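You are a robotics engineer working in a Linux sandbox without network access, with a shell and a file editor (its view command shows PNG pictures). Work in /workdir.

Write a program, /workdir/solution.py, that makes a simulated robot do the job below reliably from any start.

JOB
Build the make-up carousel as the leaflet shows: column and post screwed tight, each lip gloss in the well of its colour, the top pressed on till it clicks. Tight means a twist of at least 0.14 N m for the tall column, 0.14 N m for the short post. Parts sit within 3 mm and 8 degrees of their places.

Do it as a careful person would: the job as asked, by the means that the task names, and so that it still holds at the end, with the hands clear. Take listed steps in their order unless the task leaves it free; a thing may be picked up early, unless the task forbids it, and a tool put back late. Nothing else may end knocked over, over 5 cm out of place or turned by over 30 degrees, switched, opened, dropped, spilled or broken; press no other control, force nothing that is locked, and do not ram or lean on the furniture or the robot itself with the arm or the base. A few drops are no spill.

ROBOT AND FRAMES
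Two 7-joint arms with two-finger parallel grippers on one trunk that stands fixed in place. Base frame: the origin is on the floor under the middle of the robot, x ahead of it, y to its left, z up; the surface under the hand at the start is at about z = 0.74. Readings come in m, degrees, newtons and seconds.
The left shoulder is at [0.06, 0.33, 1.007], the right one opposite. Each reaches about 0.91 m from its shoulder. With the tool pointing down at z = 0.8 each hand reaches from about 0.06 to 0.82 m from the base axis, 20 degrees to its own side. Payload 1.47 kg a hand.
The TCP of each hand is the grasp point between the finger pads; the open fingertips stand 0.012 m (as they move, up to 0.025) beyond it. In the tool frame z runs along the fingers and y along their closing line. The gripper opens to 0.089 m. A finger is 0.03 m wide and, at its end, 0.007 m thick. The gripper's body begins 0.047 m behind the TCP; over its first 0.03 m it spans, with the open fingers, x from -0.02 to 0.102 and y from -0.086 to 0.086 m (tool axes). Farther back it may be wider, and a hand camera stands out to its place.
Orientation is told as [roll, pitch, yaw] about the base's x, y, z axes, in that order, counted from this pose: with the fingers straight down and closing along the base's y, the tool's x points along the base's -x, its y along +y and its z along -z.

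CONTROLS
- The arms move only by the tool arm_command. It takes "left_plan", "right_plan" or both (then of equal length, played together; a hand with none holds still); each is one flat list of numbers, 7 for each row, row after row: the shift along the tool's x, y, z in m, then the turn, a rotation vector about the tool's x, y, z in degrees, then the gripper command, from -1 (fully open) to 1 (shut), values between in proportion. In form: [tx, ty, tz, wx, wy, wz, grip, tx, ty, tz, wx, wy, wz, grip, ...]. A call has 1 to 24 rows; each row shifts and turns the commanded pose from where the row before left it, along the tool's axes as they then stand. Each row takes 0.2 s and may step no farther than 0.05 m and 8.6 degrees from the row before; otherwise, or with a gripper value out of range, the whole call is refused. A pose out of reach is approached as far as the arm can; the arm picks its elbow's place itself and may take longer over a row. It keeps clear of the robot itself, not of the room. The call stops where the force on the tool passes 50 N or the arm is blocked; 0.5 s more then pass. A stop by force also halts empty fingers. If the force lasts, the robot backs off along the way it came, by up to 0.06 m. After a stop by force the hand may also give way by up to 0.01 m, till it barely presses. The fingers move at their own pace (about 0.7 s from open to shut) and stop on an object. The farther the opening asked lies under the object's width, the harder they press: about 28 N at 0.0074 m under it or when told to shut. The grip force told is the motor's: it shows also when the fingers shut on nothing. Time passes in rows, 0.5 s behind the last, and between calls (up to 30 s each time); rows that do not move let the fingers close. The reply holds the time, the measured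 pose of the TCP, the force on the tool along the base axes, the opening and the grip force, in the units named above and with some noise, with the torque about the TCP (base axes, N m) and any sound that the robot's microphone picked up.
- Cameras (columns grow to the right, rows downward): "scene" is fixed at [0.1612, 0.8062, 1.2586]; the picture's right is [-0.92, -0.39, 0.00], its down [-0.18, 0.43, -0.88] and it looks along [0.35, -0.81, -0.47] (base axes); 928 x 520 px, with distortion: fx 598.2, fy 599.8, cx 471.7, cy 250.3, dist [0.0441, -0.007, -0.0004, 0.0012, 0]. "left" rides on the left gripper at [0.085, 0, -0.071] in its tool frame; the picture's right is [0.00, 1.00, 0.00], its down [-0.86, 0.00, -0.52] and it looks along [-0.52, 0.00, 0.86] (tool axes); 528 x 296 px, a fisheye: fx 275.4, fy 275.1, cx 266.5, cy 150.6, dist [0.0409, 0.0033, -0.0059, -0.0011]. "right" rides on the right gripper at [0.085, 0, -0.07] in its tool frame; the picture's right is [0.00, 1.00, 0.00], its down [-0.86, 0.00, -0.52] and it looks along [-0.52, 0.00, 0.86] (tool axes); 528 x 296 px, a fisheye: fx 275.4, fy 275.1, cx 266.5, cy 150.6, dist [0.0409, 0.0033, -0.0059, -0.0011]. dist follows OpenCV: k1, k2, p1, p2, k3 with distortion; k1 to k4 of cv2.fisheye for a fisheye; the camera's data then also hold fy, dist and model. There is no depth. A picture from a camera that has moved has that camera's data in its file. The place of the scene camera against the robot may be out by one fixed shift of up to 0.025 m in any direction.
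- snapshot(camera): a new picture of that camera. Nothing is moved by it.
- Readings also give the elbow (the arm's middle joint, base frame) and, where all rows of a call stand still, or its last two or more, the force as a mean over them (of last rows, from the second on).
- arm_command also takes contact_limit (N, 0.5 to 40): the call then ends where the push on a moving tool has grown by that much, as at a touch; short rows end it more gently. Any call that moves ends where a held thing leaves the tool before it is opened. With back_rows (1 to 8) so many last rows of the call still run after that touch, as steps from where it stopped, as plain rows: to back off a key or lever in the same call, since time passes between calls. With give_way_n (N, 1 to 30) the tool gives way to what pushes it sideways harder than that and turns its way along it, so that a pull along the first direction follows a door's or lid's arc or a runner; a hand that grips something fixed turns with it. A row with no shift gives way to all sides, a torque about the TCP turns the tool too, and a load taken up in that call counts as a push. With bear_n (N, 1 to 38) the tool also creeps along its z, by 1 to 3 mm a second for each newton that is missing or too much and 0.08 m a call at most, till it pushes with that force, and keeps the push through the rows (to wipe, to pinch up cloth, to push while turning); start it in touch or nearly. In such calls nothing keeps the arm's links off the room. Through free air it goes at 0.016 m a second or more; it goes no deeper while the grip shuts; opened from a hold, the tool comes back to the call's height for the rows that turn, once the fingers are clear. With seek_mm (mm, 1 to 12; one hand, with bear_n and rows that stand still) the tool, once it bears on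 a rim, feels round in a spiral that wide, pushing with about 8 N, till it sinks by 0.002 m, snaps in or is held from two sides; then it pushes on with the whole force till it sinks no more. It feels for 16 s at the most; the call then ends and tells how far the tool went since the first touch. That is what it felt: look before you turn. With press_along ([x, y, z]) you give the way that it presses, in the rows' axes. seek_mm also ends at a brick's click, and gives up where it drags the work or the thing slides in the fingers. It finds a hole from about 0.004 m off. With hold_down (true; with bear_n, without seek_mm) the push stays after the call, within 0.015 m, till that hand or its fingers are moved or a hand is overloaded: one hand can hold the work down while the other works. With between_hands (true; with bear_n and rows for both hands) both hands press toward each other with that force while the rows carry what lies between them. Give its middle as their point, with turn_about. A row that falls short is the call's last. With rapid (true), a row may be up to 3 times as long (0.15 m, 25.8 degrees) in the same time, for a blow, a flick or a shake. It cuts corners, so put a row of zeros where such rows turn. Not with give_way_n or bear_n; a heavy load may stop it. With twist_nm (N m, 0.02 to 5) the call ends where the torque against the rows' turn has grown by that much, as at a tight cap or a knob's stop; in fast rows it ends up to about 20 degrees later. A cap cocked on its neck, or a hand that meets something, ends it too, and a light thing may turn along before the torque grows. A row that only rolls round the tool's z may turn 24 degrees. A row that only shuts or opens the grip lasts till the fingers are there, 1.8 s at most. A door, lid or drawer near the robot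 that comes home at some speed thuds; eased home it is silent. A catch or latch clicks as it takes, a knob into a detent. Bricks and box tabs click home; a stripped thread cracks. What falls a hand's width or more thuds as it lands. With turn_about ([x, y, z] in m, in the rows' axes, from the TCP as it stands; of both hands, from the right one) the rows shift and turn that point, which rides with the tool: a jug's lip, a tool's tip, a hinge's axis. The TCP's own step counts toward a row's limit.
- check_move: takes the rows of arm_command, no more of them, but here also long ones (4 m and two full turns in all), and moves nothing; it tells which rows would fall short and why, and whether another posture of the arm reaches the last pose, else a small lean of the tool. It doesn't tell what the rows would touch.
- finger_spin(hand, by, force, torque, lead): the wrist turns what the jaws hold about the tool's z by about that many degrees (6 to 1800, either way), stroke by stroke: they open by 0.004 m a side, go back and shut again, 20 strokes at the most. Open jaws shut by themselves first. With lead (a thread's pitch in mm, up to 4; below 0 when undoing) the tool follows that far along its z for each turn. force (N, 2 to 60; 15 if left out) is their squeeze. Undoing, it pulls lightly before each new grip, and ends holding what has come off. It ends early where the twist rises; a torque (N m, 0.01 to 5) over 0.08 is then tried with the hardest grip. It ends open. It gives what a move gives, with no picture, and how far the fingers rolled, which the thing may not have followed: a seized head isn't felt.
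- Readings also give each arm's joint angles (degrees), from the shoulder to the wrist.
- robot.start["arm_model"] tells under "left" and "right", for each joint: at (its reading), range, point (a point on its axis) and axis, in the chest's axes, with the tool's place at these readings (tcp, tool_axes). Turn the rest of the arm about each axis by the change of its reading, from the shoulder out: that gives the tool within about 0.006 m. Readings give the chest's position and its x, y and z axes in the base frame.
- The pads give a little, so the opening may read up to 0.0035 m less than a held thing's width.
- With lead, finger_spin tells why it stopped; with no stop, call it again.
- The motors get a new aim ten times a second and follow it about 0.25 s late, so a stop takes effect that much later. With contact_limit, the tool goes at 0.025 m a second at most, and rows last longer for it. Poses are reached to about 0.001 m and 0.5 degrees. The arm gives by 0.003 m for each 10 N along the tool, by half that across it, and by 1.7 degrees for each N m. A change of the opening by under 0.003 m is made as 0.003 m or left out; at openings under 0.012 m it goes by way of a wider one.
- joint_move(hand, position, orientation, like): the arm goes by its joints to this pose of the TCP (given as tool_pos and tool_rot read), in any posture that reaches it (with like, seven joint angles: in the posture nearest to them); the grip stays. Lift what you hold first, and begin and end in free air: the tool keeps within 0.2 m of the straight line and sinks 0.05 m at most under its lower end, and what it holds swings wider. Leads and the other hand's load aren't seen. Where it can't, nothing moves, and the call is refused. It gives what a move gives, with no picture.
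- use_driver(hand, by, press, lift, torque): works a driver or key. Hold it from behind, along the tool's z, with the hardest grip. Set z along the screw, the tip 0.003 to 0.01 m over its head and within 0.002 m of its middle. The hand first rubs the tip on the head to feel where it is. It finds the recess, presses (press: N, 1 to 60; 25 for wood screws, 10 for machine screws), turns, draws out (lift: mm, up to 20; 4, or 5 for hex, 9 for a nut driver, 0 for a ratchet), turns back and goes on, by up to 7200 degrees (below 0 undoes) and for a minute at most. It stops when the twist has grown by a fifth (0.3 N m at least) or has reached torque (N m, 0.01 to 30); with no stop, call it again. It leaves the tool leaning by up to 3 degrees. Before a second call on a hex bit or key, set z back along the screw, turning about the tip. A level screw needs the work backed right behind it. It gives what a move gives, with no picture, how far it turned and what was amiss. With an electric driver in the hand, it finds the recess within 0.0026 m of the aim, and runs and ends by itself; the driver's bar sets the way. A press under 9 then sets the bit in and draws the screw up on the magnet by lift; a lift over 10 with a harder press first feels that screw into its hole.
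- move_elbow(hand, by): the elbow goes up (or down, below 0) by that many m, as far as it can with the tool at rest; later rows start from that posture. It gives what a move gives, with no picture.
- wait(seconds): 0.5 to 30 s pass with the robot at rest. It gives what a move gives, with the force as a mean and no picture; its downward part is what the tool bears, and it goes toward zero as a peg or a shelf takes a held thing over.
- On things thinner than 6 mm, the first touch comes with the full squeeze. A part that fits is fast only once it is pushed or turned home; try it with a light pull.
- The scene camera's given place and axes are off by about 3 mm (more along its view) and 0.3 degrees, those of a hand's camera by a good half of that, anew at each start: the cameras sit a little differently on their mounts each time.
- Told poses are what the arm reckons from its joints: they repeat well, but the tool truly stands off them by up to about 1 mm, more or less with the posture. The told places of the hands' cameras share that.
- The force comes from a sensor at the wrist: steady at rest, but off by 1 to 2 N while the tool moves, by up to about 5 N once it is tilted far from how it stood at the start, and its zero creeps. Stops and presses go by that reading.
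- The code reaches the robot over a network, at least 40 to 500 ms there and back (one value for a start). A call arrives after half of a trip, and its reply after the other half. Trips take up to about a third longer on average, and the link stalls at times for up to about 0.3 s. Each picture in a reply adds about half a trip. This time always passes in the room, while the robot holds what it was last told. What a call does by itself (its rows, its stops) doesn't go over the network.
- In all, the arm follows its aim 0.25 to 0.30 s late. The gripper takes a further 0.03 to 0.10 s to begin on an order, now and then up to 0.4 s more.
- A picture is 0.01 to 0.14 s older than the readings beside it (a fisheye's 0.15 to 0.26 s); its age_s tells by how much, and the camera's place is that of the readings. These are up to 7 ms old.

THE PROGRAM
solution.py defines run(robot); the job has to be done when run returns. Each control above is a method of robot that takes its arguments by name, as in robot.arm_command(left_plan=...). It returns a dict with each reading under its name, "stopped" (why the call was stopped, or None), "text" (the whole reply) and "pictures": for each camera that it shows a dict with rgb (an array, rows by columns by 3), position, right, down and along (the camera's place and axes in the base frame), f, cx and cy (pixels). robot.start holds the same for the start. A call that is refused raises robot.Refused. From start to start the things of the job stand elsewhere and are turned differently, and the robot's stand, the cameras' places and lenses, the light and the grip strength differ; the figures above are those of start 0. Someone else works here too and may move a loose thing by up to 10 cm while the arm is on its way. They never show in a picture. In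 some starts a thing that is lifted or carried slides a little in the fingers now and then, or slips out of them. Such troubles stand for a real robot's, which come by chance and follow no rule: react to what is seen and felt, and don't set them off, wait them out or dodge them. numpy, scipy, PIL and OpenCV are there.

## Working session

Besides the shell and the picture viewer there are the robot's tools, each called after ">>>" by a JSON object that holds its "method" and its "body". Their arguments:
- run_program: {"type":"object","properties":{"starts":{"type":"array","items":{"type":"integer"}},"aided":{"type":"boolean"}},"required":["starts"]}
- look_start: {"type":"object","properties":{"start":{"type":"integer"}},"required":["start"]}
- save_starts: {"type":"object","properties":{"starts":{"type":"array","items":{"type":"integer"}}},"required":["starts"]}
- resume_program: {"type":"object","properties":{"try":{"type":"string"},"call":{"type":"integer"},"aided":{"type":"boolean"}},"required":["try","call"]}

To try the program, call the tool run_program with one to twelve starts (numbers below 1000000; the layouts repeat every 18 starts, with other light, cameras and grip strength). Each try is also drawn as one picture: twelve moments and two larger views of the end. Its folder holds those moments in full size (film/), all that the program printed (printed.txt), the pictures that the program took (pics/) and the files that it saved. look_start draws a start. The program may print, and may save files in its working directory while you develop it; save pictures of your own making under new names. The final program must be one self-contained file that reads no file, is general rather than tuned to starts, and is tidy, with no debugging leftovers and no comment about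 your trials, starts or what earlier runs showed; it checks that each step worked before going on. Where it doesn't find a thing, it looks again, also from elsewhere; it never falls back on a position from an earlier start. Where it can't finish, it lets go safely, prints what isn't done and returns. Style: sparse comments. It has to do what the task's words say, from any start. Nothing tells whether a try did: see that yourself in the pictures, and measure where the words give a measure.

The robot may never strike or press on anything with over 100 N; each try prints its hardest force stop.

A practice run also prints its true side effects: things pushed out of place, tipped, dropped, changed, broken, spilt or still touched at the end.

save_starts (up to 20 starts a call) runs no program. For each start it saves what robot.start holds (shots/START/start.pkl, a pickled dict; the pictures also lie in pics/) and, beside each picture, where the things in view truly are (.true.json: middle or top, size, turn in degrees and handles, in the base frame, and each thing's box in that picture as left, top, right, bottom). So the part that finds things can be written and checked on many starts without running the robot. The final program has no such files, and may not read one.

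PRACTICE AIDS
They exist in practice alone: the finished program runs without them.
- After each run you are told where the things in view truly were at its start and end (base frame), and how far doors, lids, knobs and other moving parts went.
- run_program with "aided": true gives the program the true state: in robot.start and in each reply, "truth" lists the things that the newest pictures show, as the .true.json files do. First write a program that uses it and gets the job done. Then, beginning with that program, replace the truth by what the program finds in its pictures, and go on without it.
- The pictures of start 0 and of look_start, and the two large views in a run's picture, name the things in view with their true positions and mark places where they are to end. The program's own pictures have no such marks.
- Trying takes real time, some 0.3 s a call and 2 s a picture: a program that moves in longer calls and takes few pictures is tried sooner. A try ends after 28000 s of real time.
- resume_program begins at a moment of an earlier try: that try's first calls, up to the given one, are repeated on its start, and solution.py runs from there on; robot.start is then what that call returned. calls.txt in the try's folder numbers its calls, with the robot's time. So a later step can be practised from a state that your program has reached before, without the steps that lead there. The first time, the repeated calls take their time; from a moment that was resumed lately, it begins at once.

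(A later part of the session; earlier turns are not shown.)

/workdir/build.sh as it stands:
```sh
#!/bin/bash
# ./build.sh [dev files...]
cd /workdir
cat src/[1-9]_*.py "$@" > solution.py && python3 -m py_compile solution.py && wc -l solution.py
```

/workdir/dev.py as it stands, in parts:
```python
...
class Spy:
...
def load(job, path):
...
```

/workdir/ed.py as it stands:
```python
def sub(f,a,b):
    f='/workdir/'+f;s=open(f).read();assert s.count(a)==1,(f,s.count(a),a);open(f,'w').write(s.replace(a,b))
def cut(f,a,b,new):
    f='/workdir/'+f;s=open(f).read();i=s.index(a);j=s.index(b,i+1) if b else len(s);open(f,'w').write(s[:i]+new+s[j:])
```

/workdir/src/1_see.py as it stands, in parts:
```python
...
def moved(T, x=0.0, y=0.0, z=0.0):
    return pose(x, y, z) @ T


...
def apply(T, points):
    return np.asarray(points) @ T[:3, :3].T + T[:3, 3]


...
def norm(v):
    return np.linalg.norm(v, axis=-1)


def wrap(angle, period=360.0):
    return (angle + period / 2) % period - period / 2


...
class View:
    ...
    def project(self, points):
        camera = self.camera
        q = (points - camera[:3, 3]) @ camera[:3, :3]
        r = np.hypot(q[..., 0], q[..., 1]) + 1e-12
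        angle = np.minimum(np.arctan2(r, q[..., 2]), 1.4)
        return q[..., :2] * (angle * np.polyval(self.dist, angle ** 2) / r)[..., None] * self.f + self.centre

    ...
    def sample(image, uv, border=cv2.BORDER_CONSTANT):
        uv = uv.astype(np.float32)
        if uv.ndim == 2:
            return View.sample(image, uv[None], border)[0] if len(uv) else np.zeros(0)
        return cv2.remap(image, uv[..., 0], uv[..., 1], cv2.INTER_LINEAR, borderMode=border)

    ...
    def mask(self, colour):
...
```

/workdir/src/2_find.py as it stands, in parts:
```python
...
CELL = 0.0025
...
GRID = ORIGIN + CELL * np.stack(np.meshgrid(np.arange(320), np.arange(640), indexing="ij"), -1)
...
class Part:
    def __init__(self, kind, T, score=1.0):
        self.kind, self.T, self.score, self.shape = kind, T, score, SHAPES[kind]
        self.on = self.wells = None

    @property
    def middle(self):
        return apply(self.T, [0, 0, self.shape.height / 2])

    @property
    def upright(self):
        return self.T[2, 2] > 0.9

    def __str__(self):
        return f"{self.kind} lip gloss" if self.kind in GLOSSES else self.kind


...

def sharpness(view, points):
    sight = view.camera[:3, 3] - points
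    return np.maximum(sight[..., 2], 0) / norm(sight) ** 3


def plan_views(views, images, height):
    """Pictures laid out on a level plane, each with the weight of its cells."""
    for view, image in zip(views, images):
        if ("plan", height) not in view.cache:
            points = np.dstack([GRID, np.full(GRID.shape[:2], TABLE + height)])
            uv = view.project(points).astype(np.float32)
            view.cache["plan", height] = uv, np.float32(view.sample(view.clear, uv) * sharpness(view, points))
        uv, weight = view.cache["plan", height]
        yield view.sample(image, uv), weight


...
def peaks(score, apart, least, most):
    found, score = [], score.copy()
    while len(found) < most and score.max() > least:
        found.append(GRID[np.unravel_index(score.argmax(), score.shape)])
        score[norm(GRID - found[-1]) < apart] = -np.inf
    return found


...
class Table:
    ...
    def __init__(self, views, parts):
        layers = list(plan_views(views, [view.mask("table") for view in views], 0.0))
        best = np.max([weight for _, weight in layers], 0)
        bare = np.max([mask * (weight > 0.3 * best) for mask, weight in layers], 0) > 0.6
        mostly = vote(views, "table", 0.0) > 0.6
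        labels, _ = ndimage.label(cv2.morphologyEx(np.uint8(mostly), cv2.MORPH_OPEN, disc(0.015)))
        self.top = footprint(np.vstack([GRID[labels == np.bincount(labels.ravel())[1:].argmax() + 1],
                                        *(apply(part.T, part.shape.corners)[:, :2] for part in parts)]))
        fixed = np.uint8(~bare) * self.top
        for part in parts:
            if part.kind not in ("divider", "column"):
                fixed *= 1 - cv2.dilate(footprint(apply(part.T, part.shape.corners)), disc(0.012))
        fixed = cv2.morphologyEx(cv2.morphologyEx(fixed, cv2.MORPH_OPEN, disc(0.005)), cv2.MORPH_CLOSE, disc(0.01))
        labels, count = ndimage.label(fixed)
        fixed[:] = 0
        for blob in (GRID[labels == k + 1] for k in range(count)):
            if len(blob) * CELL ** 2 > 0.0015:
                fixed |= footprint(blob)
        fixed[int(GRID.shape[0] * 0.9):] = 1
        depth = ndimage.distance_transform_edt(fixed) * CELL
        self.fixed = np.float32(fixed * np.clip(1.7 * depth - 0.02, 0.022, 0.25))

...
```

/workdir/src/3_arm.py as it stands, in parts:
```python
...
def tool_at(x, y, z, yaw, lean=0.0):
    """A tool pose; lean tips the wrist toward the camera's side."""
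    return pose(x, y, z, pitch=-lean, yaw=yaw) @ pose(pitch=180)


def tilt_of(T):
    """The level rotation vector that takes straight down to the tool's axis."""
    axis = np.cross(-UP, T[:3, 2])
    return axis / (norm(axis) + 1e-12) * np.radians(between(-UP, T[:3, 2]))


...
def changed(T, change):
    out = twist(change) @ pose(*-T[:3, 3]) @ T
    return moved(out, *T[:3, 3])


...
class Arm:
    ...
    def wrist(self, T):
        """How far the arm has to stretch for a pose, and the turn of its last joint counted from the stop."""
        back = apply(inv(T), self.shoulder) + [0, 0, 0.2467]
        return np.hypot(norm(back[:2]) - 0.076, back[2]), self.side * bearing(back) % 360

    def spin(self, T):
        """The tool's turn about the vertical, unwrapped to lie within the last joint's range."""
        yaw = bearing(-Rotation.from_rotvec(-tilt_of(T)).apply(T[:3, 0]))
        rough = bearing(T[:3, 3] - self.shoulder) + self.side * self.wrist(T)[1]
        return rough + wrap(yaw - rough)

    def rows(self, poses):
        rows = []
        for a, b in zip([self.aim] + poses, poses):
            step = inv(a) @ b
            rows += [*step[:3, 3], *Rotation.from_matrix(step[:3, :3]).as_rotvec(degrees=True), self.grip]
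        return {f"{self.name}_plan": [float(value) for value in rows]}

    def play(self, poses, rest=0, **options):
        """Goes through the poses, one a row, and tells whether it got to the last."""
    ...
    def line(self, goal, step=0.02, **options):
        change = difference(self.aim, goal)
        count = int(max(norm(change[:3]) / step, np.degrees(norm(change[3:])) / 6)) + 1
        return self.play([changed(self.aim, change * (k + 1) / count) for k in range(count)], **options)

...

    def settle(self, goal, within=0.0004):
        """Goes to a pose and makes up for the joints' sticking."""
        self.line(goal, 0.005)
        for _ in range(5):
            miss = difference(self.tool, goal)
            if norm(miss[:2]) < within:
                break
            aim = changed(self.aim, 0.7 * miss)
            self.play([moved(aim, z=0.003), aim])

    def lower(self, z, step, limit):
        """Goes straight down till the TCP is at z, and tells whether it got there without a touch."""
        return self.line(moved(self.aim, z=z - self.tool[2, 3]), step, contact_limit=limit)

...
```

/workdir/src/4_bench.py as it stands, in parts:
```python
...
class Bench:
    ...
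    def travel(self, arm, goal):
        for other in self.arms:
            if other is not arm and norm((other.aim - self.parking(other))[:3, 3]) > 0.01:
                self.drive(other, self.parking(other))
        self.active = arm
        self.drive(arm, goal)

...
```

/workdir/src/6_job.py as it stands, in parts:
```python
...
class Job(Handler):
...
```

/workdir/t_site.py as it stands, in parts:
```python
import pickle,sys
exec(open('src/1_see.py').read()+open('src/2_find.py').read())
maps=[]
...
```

View /workdir/v/a.png

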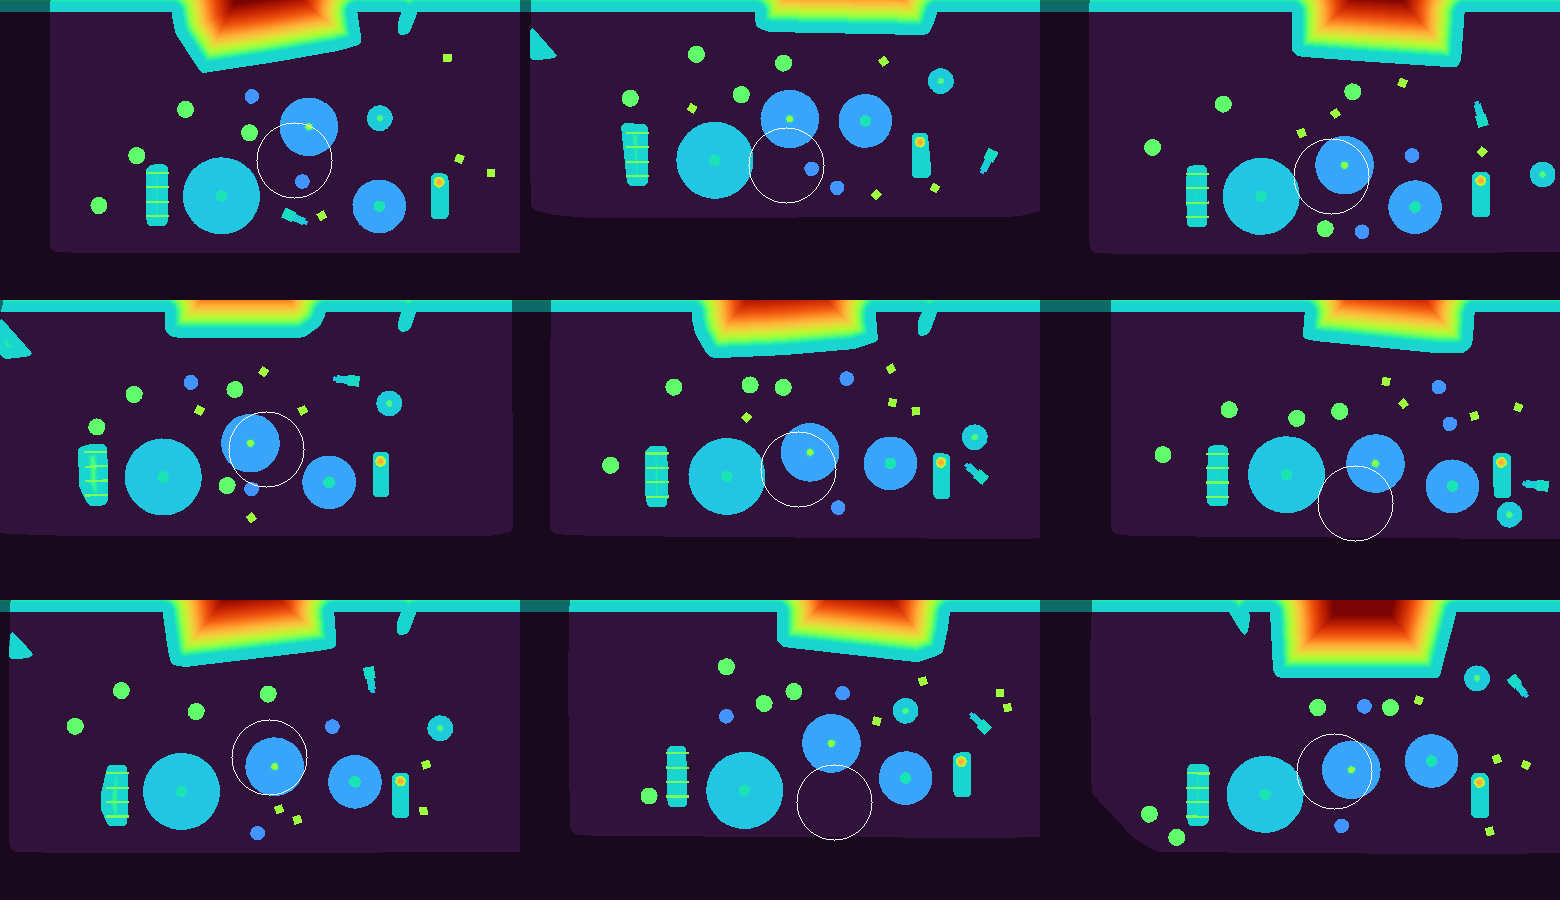

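```bash
cd /workdir && python3 -c "
import pickle
d=pickle.load(open('shots/0/start.pkl','rb'))
m=d['arm_model']['right']
print(m.keys() if hasattr(m,'keys') else type(m))
for k,v in m.items():
    if isinstance(v,list) and isinstance(v[0],dict):
        for j in v: print(j)
    else: print(k,v)
"
cat > x.py <<'EOF'
def run(robot):
    b = Job(Spy(robot)); load(b, '017_start0/state_two.pkl')
    arm = b.arms[1]; b.active = None
    b.travel(arm, tool_at(.5, -.33, 1.0, -130))
    for lean in (50, -50, 40, -40):
        print('lean', lean, '(direction of wrist from outward: 0..330)')
        for r in (.35, .45, .55, .65):
            s = ''
            for d in range(0, 360, 30):
                yaw = d + (180 if lean > 0 else 0)
                yaw = -180 + wrap(yaw + 180)
                G = tool_at(.06 + r, -.33, .77, yaw, lean)
                a, e = np.r_[arm.aim[:3, 3], arm.spin(arm.aim), 0, 0, 0], np.r_[G[:3, 3], arm.spin(G), tilt_of(G)]
                poses = [changed(tool_at(*w[:4]), np.r_[0, 0, 0, w[4:]]) for w in np.linspace(a, e, 9)[1:]]
                try:
                    t = b.robot.check_move(**arm.rows(poses))['text']
                except robot.Refused as e: t = 'refused'
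                st, roll = arm.wrist(G)
                s += f"{'+' if 'every row' in t else '-'}{st*100:.0f}/{roll:.0f} "
            print(r, s)
EOF
./build.sh dev.py x.py
```

```text
dict_keys(['at', 'range', 'point', 'axis', 'slides', 'tcp', 'tool_axes'])
at [83.2, -47.06, -56.47, 127.8, -37.8, 84.33, -138.22]
range [[-175.0, 175.0], [-116.0, 118.0], [-175.0, 175.0], [-3.0, 181.0], [-175.0, 175.0], [-95.0, 178.0], [-175.0, 175.0]]
point [[0.06, -0.33, 0.0], [0.06, -0.33, 0.0], [0.0346, -0.543, 0.1996], [0.0804, -0.5286, 0.2208], [0.3708, -0.333, 0.2482], [0.3708, -0.333, 0.2482], [0.4275, -0.2823, 0.1512]]
axis [[0.0, 0.0, 1.0], [-0.993, 0.1184, 0.0], [-0.0867, -0.727, 0.6812], [-0.4812, 0.6293, 0.6103], [0.7424, 0.6627, -0.098], [-0.6659, 0.746, 0.0005], [0.0003, 0.0009, -1.0]]
slides [False, False, False, False, False, False, False]
tcp [0.4276, -0.2822, 0.0014]
tool_axes [[-1.0, 0.0005, -0.0003], [0.0005, 1.0, 0.0009], [0.0003, 0.0009, -1.0]]
1158 solution.py
```

>>> {"method": "resume_program", "body": {"try": "017_start0", "call": 420}}

```text
start 0: the program ran to its end; ended at 1021 s after 197 calls; force stops 0; side effects: none; picture: runs/018_start0/film.png
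truly, at the start (base frame, m): carousel foot middle [0.654, -0.098, 0.773], turned 70.0 degrees; bearing ring middle [0.729, 0.044, 0.744], turned 96.0 degrees; bearing ring middle [0.515, -0.083, 0.744], turned 84.0 degrees; divider middle [0.428, 0.28, 0.768], turned -90.0 degrees; brush pot middle [0.696, 0.21, 0.763], turned 48.0 degrees; divider middle [0.461, 0.28, 0.768], turned -90.0 degrees; brush pot middle [0.637, 0.05, 0.763], turned -124.0 degrees; divider middle [0.5, 0.28, 0.768], turned -90.0 degrees; brush pot middle [0.58, 0.331, 0.763], turned -92.0 degrees; divider middle [0.536, 0.28, 0.768], turned -90.0 degrees; brush pot middle [0.455, 0.426, 0.763], turned -126.0 degrees; lip gloss middle [0.574, -0.476, 0.771], turned -118.0 degrees; lip gloss middle [0.538, -0.555, 0.771], turned -88.0 degrees; lip gloss middle [0.827, -0.445, 0.771], turned 4.0 degrees; lip gloss middle [0.43, -0.131, 0.771], turned 28.0 degrees; large deck middle [0.48, 0.12, 0.754], turned -80.0 degrees
truly, at the end (base frame, m): carousel foot middle [0.551, -0.076, 0.773], turned 100.0 degrees; bearing ring middle [0.729, 0.044, 0.744], turned 96.0 degrees; divider middle [0.428, 0.28, 0.768], turned -90.0 degrees; brush pot middle [0.696, 0.21, 0.763], turned 48.0 degrees; divider middle [0.461, 0.28, 0.768], turned -90.0 degrees; brush pot middle [0.637, 0.05, 0.763], turned -124.0 degrees; divider middle [0.514, -0.129, 0.791], turned -127.0 degrees; brush pot middle [0.58, 0.331, 0.763], turned -92.0 degrees; divider middle [0.536, 0.28, 0.768], turned -90.0 degrees; brush pot middle [0.542, -0.016, 0.792], turned 60.0 degrees; lip gloss middle [0.574, -0.476, 0.771], turned -118.0 degrees; lip gloss middle [0.538, -0.555, 0.771], turned -88.0 degrees; lip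 gloss middle [0.827, -0.445, 0.771], turned 4.0 degrees; lip gloss middle [0.619, -0.359, 0.771], turned 28.0 degrees; large deck middle [0.551, -0.077, 0.779], turned -127.0 degrees; small deck middle [0.456, -0.275, 0.754], turned 33.0 degrees
lean 50 (direction of wrist from outward: 0..330)
0.35 +49/180 +47/155 +41/134 +33/117 +24/103 +17/86 +18/360 +17/274 +24/257 +33/243 +41/226 +47/205 
0.45 +59/180 +57/152 +51/130 +42/112 +32/95 +26/73 +25/360 +26/287 +32/265 +42/248 +51/230 +57/208 
0.55 -69/180 -67/151 +60/127 +51/108 +42/91 +35/66 +34/360 +35/294 +42/269 +51/252 +60/233 -67/209 
0.65 -79/180 -77/149 -70/125 +61/106 +51/87 +45/61 +43/360 +45/299 +51/273 +61/254 -70/235 -77/211 
lean -50 (direction of wrist from outward: 0..330)
0.35 +49/360 +47/335 +41/314 +33/297 +24/283 +17/266 +18/180 +17/94 +24/77 +33/63 +41/46 +47/25 
0.45 +59/360 +57/332 +51/310 +42/292 +32/275 +26/253 +25/180 +26/107 +32/85 +42/68 +51/50 +57/28 
0.55 -69/360 -67/331 +60/307 +51/288 +42/271 +35/246 +34/180 +35/114 +42/89 +51/72 +60/53 -67/29 
0.65 -79/360 -77/329 -70/305 +61/286 +51/267 +45/241 +43/180 +45/119 +51/93 +61/74 -70/55 -77/31 
lean 40 (direction of wrist from outward: 0..330)
0.35 +45/180 +43/156 +38/133 +31/114 +23/93 +17/65 +16/360 +17/295 +23/267 +31/246 +38/227 +43/204 
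0.45 +55/180 +53/153 +48/130 +40/109 +32/87 +27/57 +25/360 +27/303 +32/273 +40/251 +48/230 +53/207 
0.55 +65/180 +63/152 +58/127 +50/105 +42/83 +36/52 +35/360 +36/308 +42/277 +50/255 +58/233 +63/208 
0.65 -75/180 -73/151 -67/125 +60/103 +52/80 +46/49 +44/360 +46/311 +52/280 +60/257 -67/235 -73/209 
lean -40 (direction of wrist from outward: 0..330)
0.35 +45/360 +43/336 +38/313 +31/294 +23/273 +17/245 +16/180 +17/115 +23/87 +31/66 +38/47 +43/24 
0.45 +55/360 +53/333 +48/310 +40/289 +32/267 +27/237 +25/180 +27/123 +32/93 +40/71 +48/50 +53/27 
0.55 +65/360 +63/332 +58/307 +50/285 +42/263 +36/232 +35/180 +36/128 +42/97 +50/75 +58/53 +63/28 
0.65 -75/360 -73/331 -67/305 +60/283 +52/260 +46/229 +44/180 +46/131 +52/100 +60/77 -67/55 -73/29
```

```bash
cd /workdir
python3 - <<'EOF'
from ed import *
sub('src/2_find.py','''            uv = view.project(points).astype(np.float32)
            view.cache["plan", height] = uv, np.float32(view.sample(view.clear, uv) * sharpness(view, points))
        uv, weight = view.cache["plan", height]
        yield view.sample(image, uv), weight
''','''            view.cache["plan", height] = np.float32(view.project(points)), np.float32(sharpness(view, points))
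        uv, weight = view.cache["plan", height]
        yield view.sample(image, uv), view.sample(view.clear, uv) * weight
''')
sub('src/2_find.py','''    def __str__(self):''','''    @property
    def corners(self):
        return apply(self.T, self.shape.corners)

    def __str__(self):''')
import re
for f in ('src/2_find.py','src/4_bench.py','src/5_handle.py'):
    s=open(f).read()
    s=re.sub(r'apply\((\w+)\.T, \1\.shape\.corners\)',r'\1.corners',s)
    open(f,'w').write(s)
sub('src/2_find.py','''def sharpness(''','''def distances(mask):
    """How far each cell is from the mask."""
    return ndimage.distance_transform_edt(mask == 0) * CELL


def cheapest(cost):
    return GRID[np.unravel_index(cost.argmin(), cost.shape)]


def sharpness(''')
sub('src/2_find.py','found.append(GRID[np.unravel_index(score.argmax(), score.shape)])','found.append(cheapest(-score))')
sub('src/2_find.py','''        depth = ndimage.distance_transform_edt(fixed) * CELL
        self.fixed = np.float32(fixed * np.clip(1.7 * depth - 0.02, 0.022, 0.25))''','''        self.fixed = np.float32(fixed * np.clip(1.7 * distances(1 - fixed) - 0.02, 0.022, 0.25))''')
cut('src/3_arm.py','    def settle(','    def lower(','''    def settle(self, goal, within=0.0004):
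        """Brings the held part's base to its place for this pose, making up for the joints' sticking."""
        self.line(goal, 0.005)
        for _ in range(5):
            miss = (goal @ self.hold - self.tool @ self.hold)[:3, 3]
            if norm(miss[:2]) < within and abs(miss[2]) < 0.0015:
                break
            aim = moved(self.aim, *0.7 * miss)
            self.play([moved(aim, z=0.003), aim])

''')
EOF
grep -n "def cut" -A8 ed.py; sed -n '/def settle/,$p' src/3_arm.py
```

```text
3:def cut(f,a,b,new):
4-    f='/workdir/'+f;s=open(f).read();i=s.index(a);j=s.index(b,i+1) if b else len(s);open(f,'w').write(s[:i]+new+s[j:])
    def settle(self, goal, within=0.0004):
        """Brings the held part's base to its place for this pose, making up for the joints' sticking."""
        self.line(goal, 0.005)
        for _ in range(5):
            miss = (goal @ self.hold - self.tool @ self.hold)[:3, 3]
            if norm(miss[:2]) < within and abs(miss[2]) < 0.0015:
                break
            aim = moved(self.aim, *0.7 * miss)
            self.play([moved(aim, z=0.003), aim])

    def lower(self, z, step, limit):
        """Goes straight down till the TCP is at z, and tells whether it got there without a touch."""
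        return self.line(moved(self.aim, z=z - self.tool[2, 3]), step, contact_limit=limit)

    def set_opening(self, opening):
        self.grip = jaws(opening) if opening else 1.0
        self.play([])

    def look(self):
        picture = self.robot.snapshot(camera=self.name)["pictures"][self.name]
        view = View(picture, self.eye, self.opening)
        self.tool = view.tool
        return view
```

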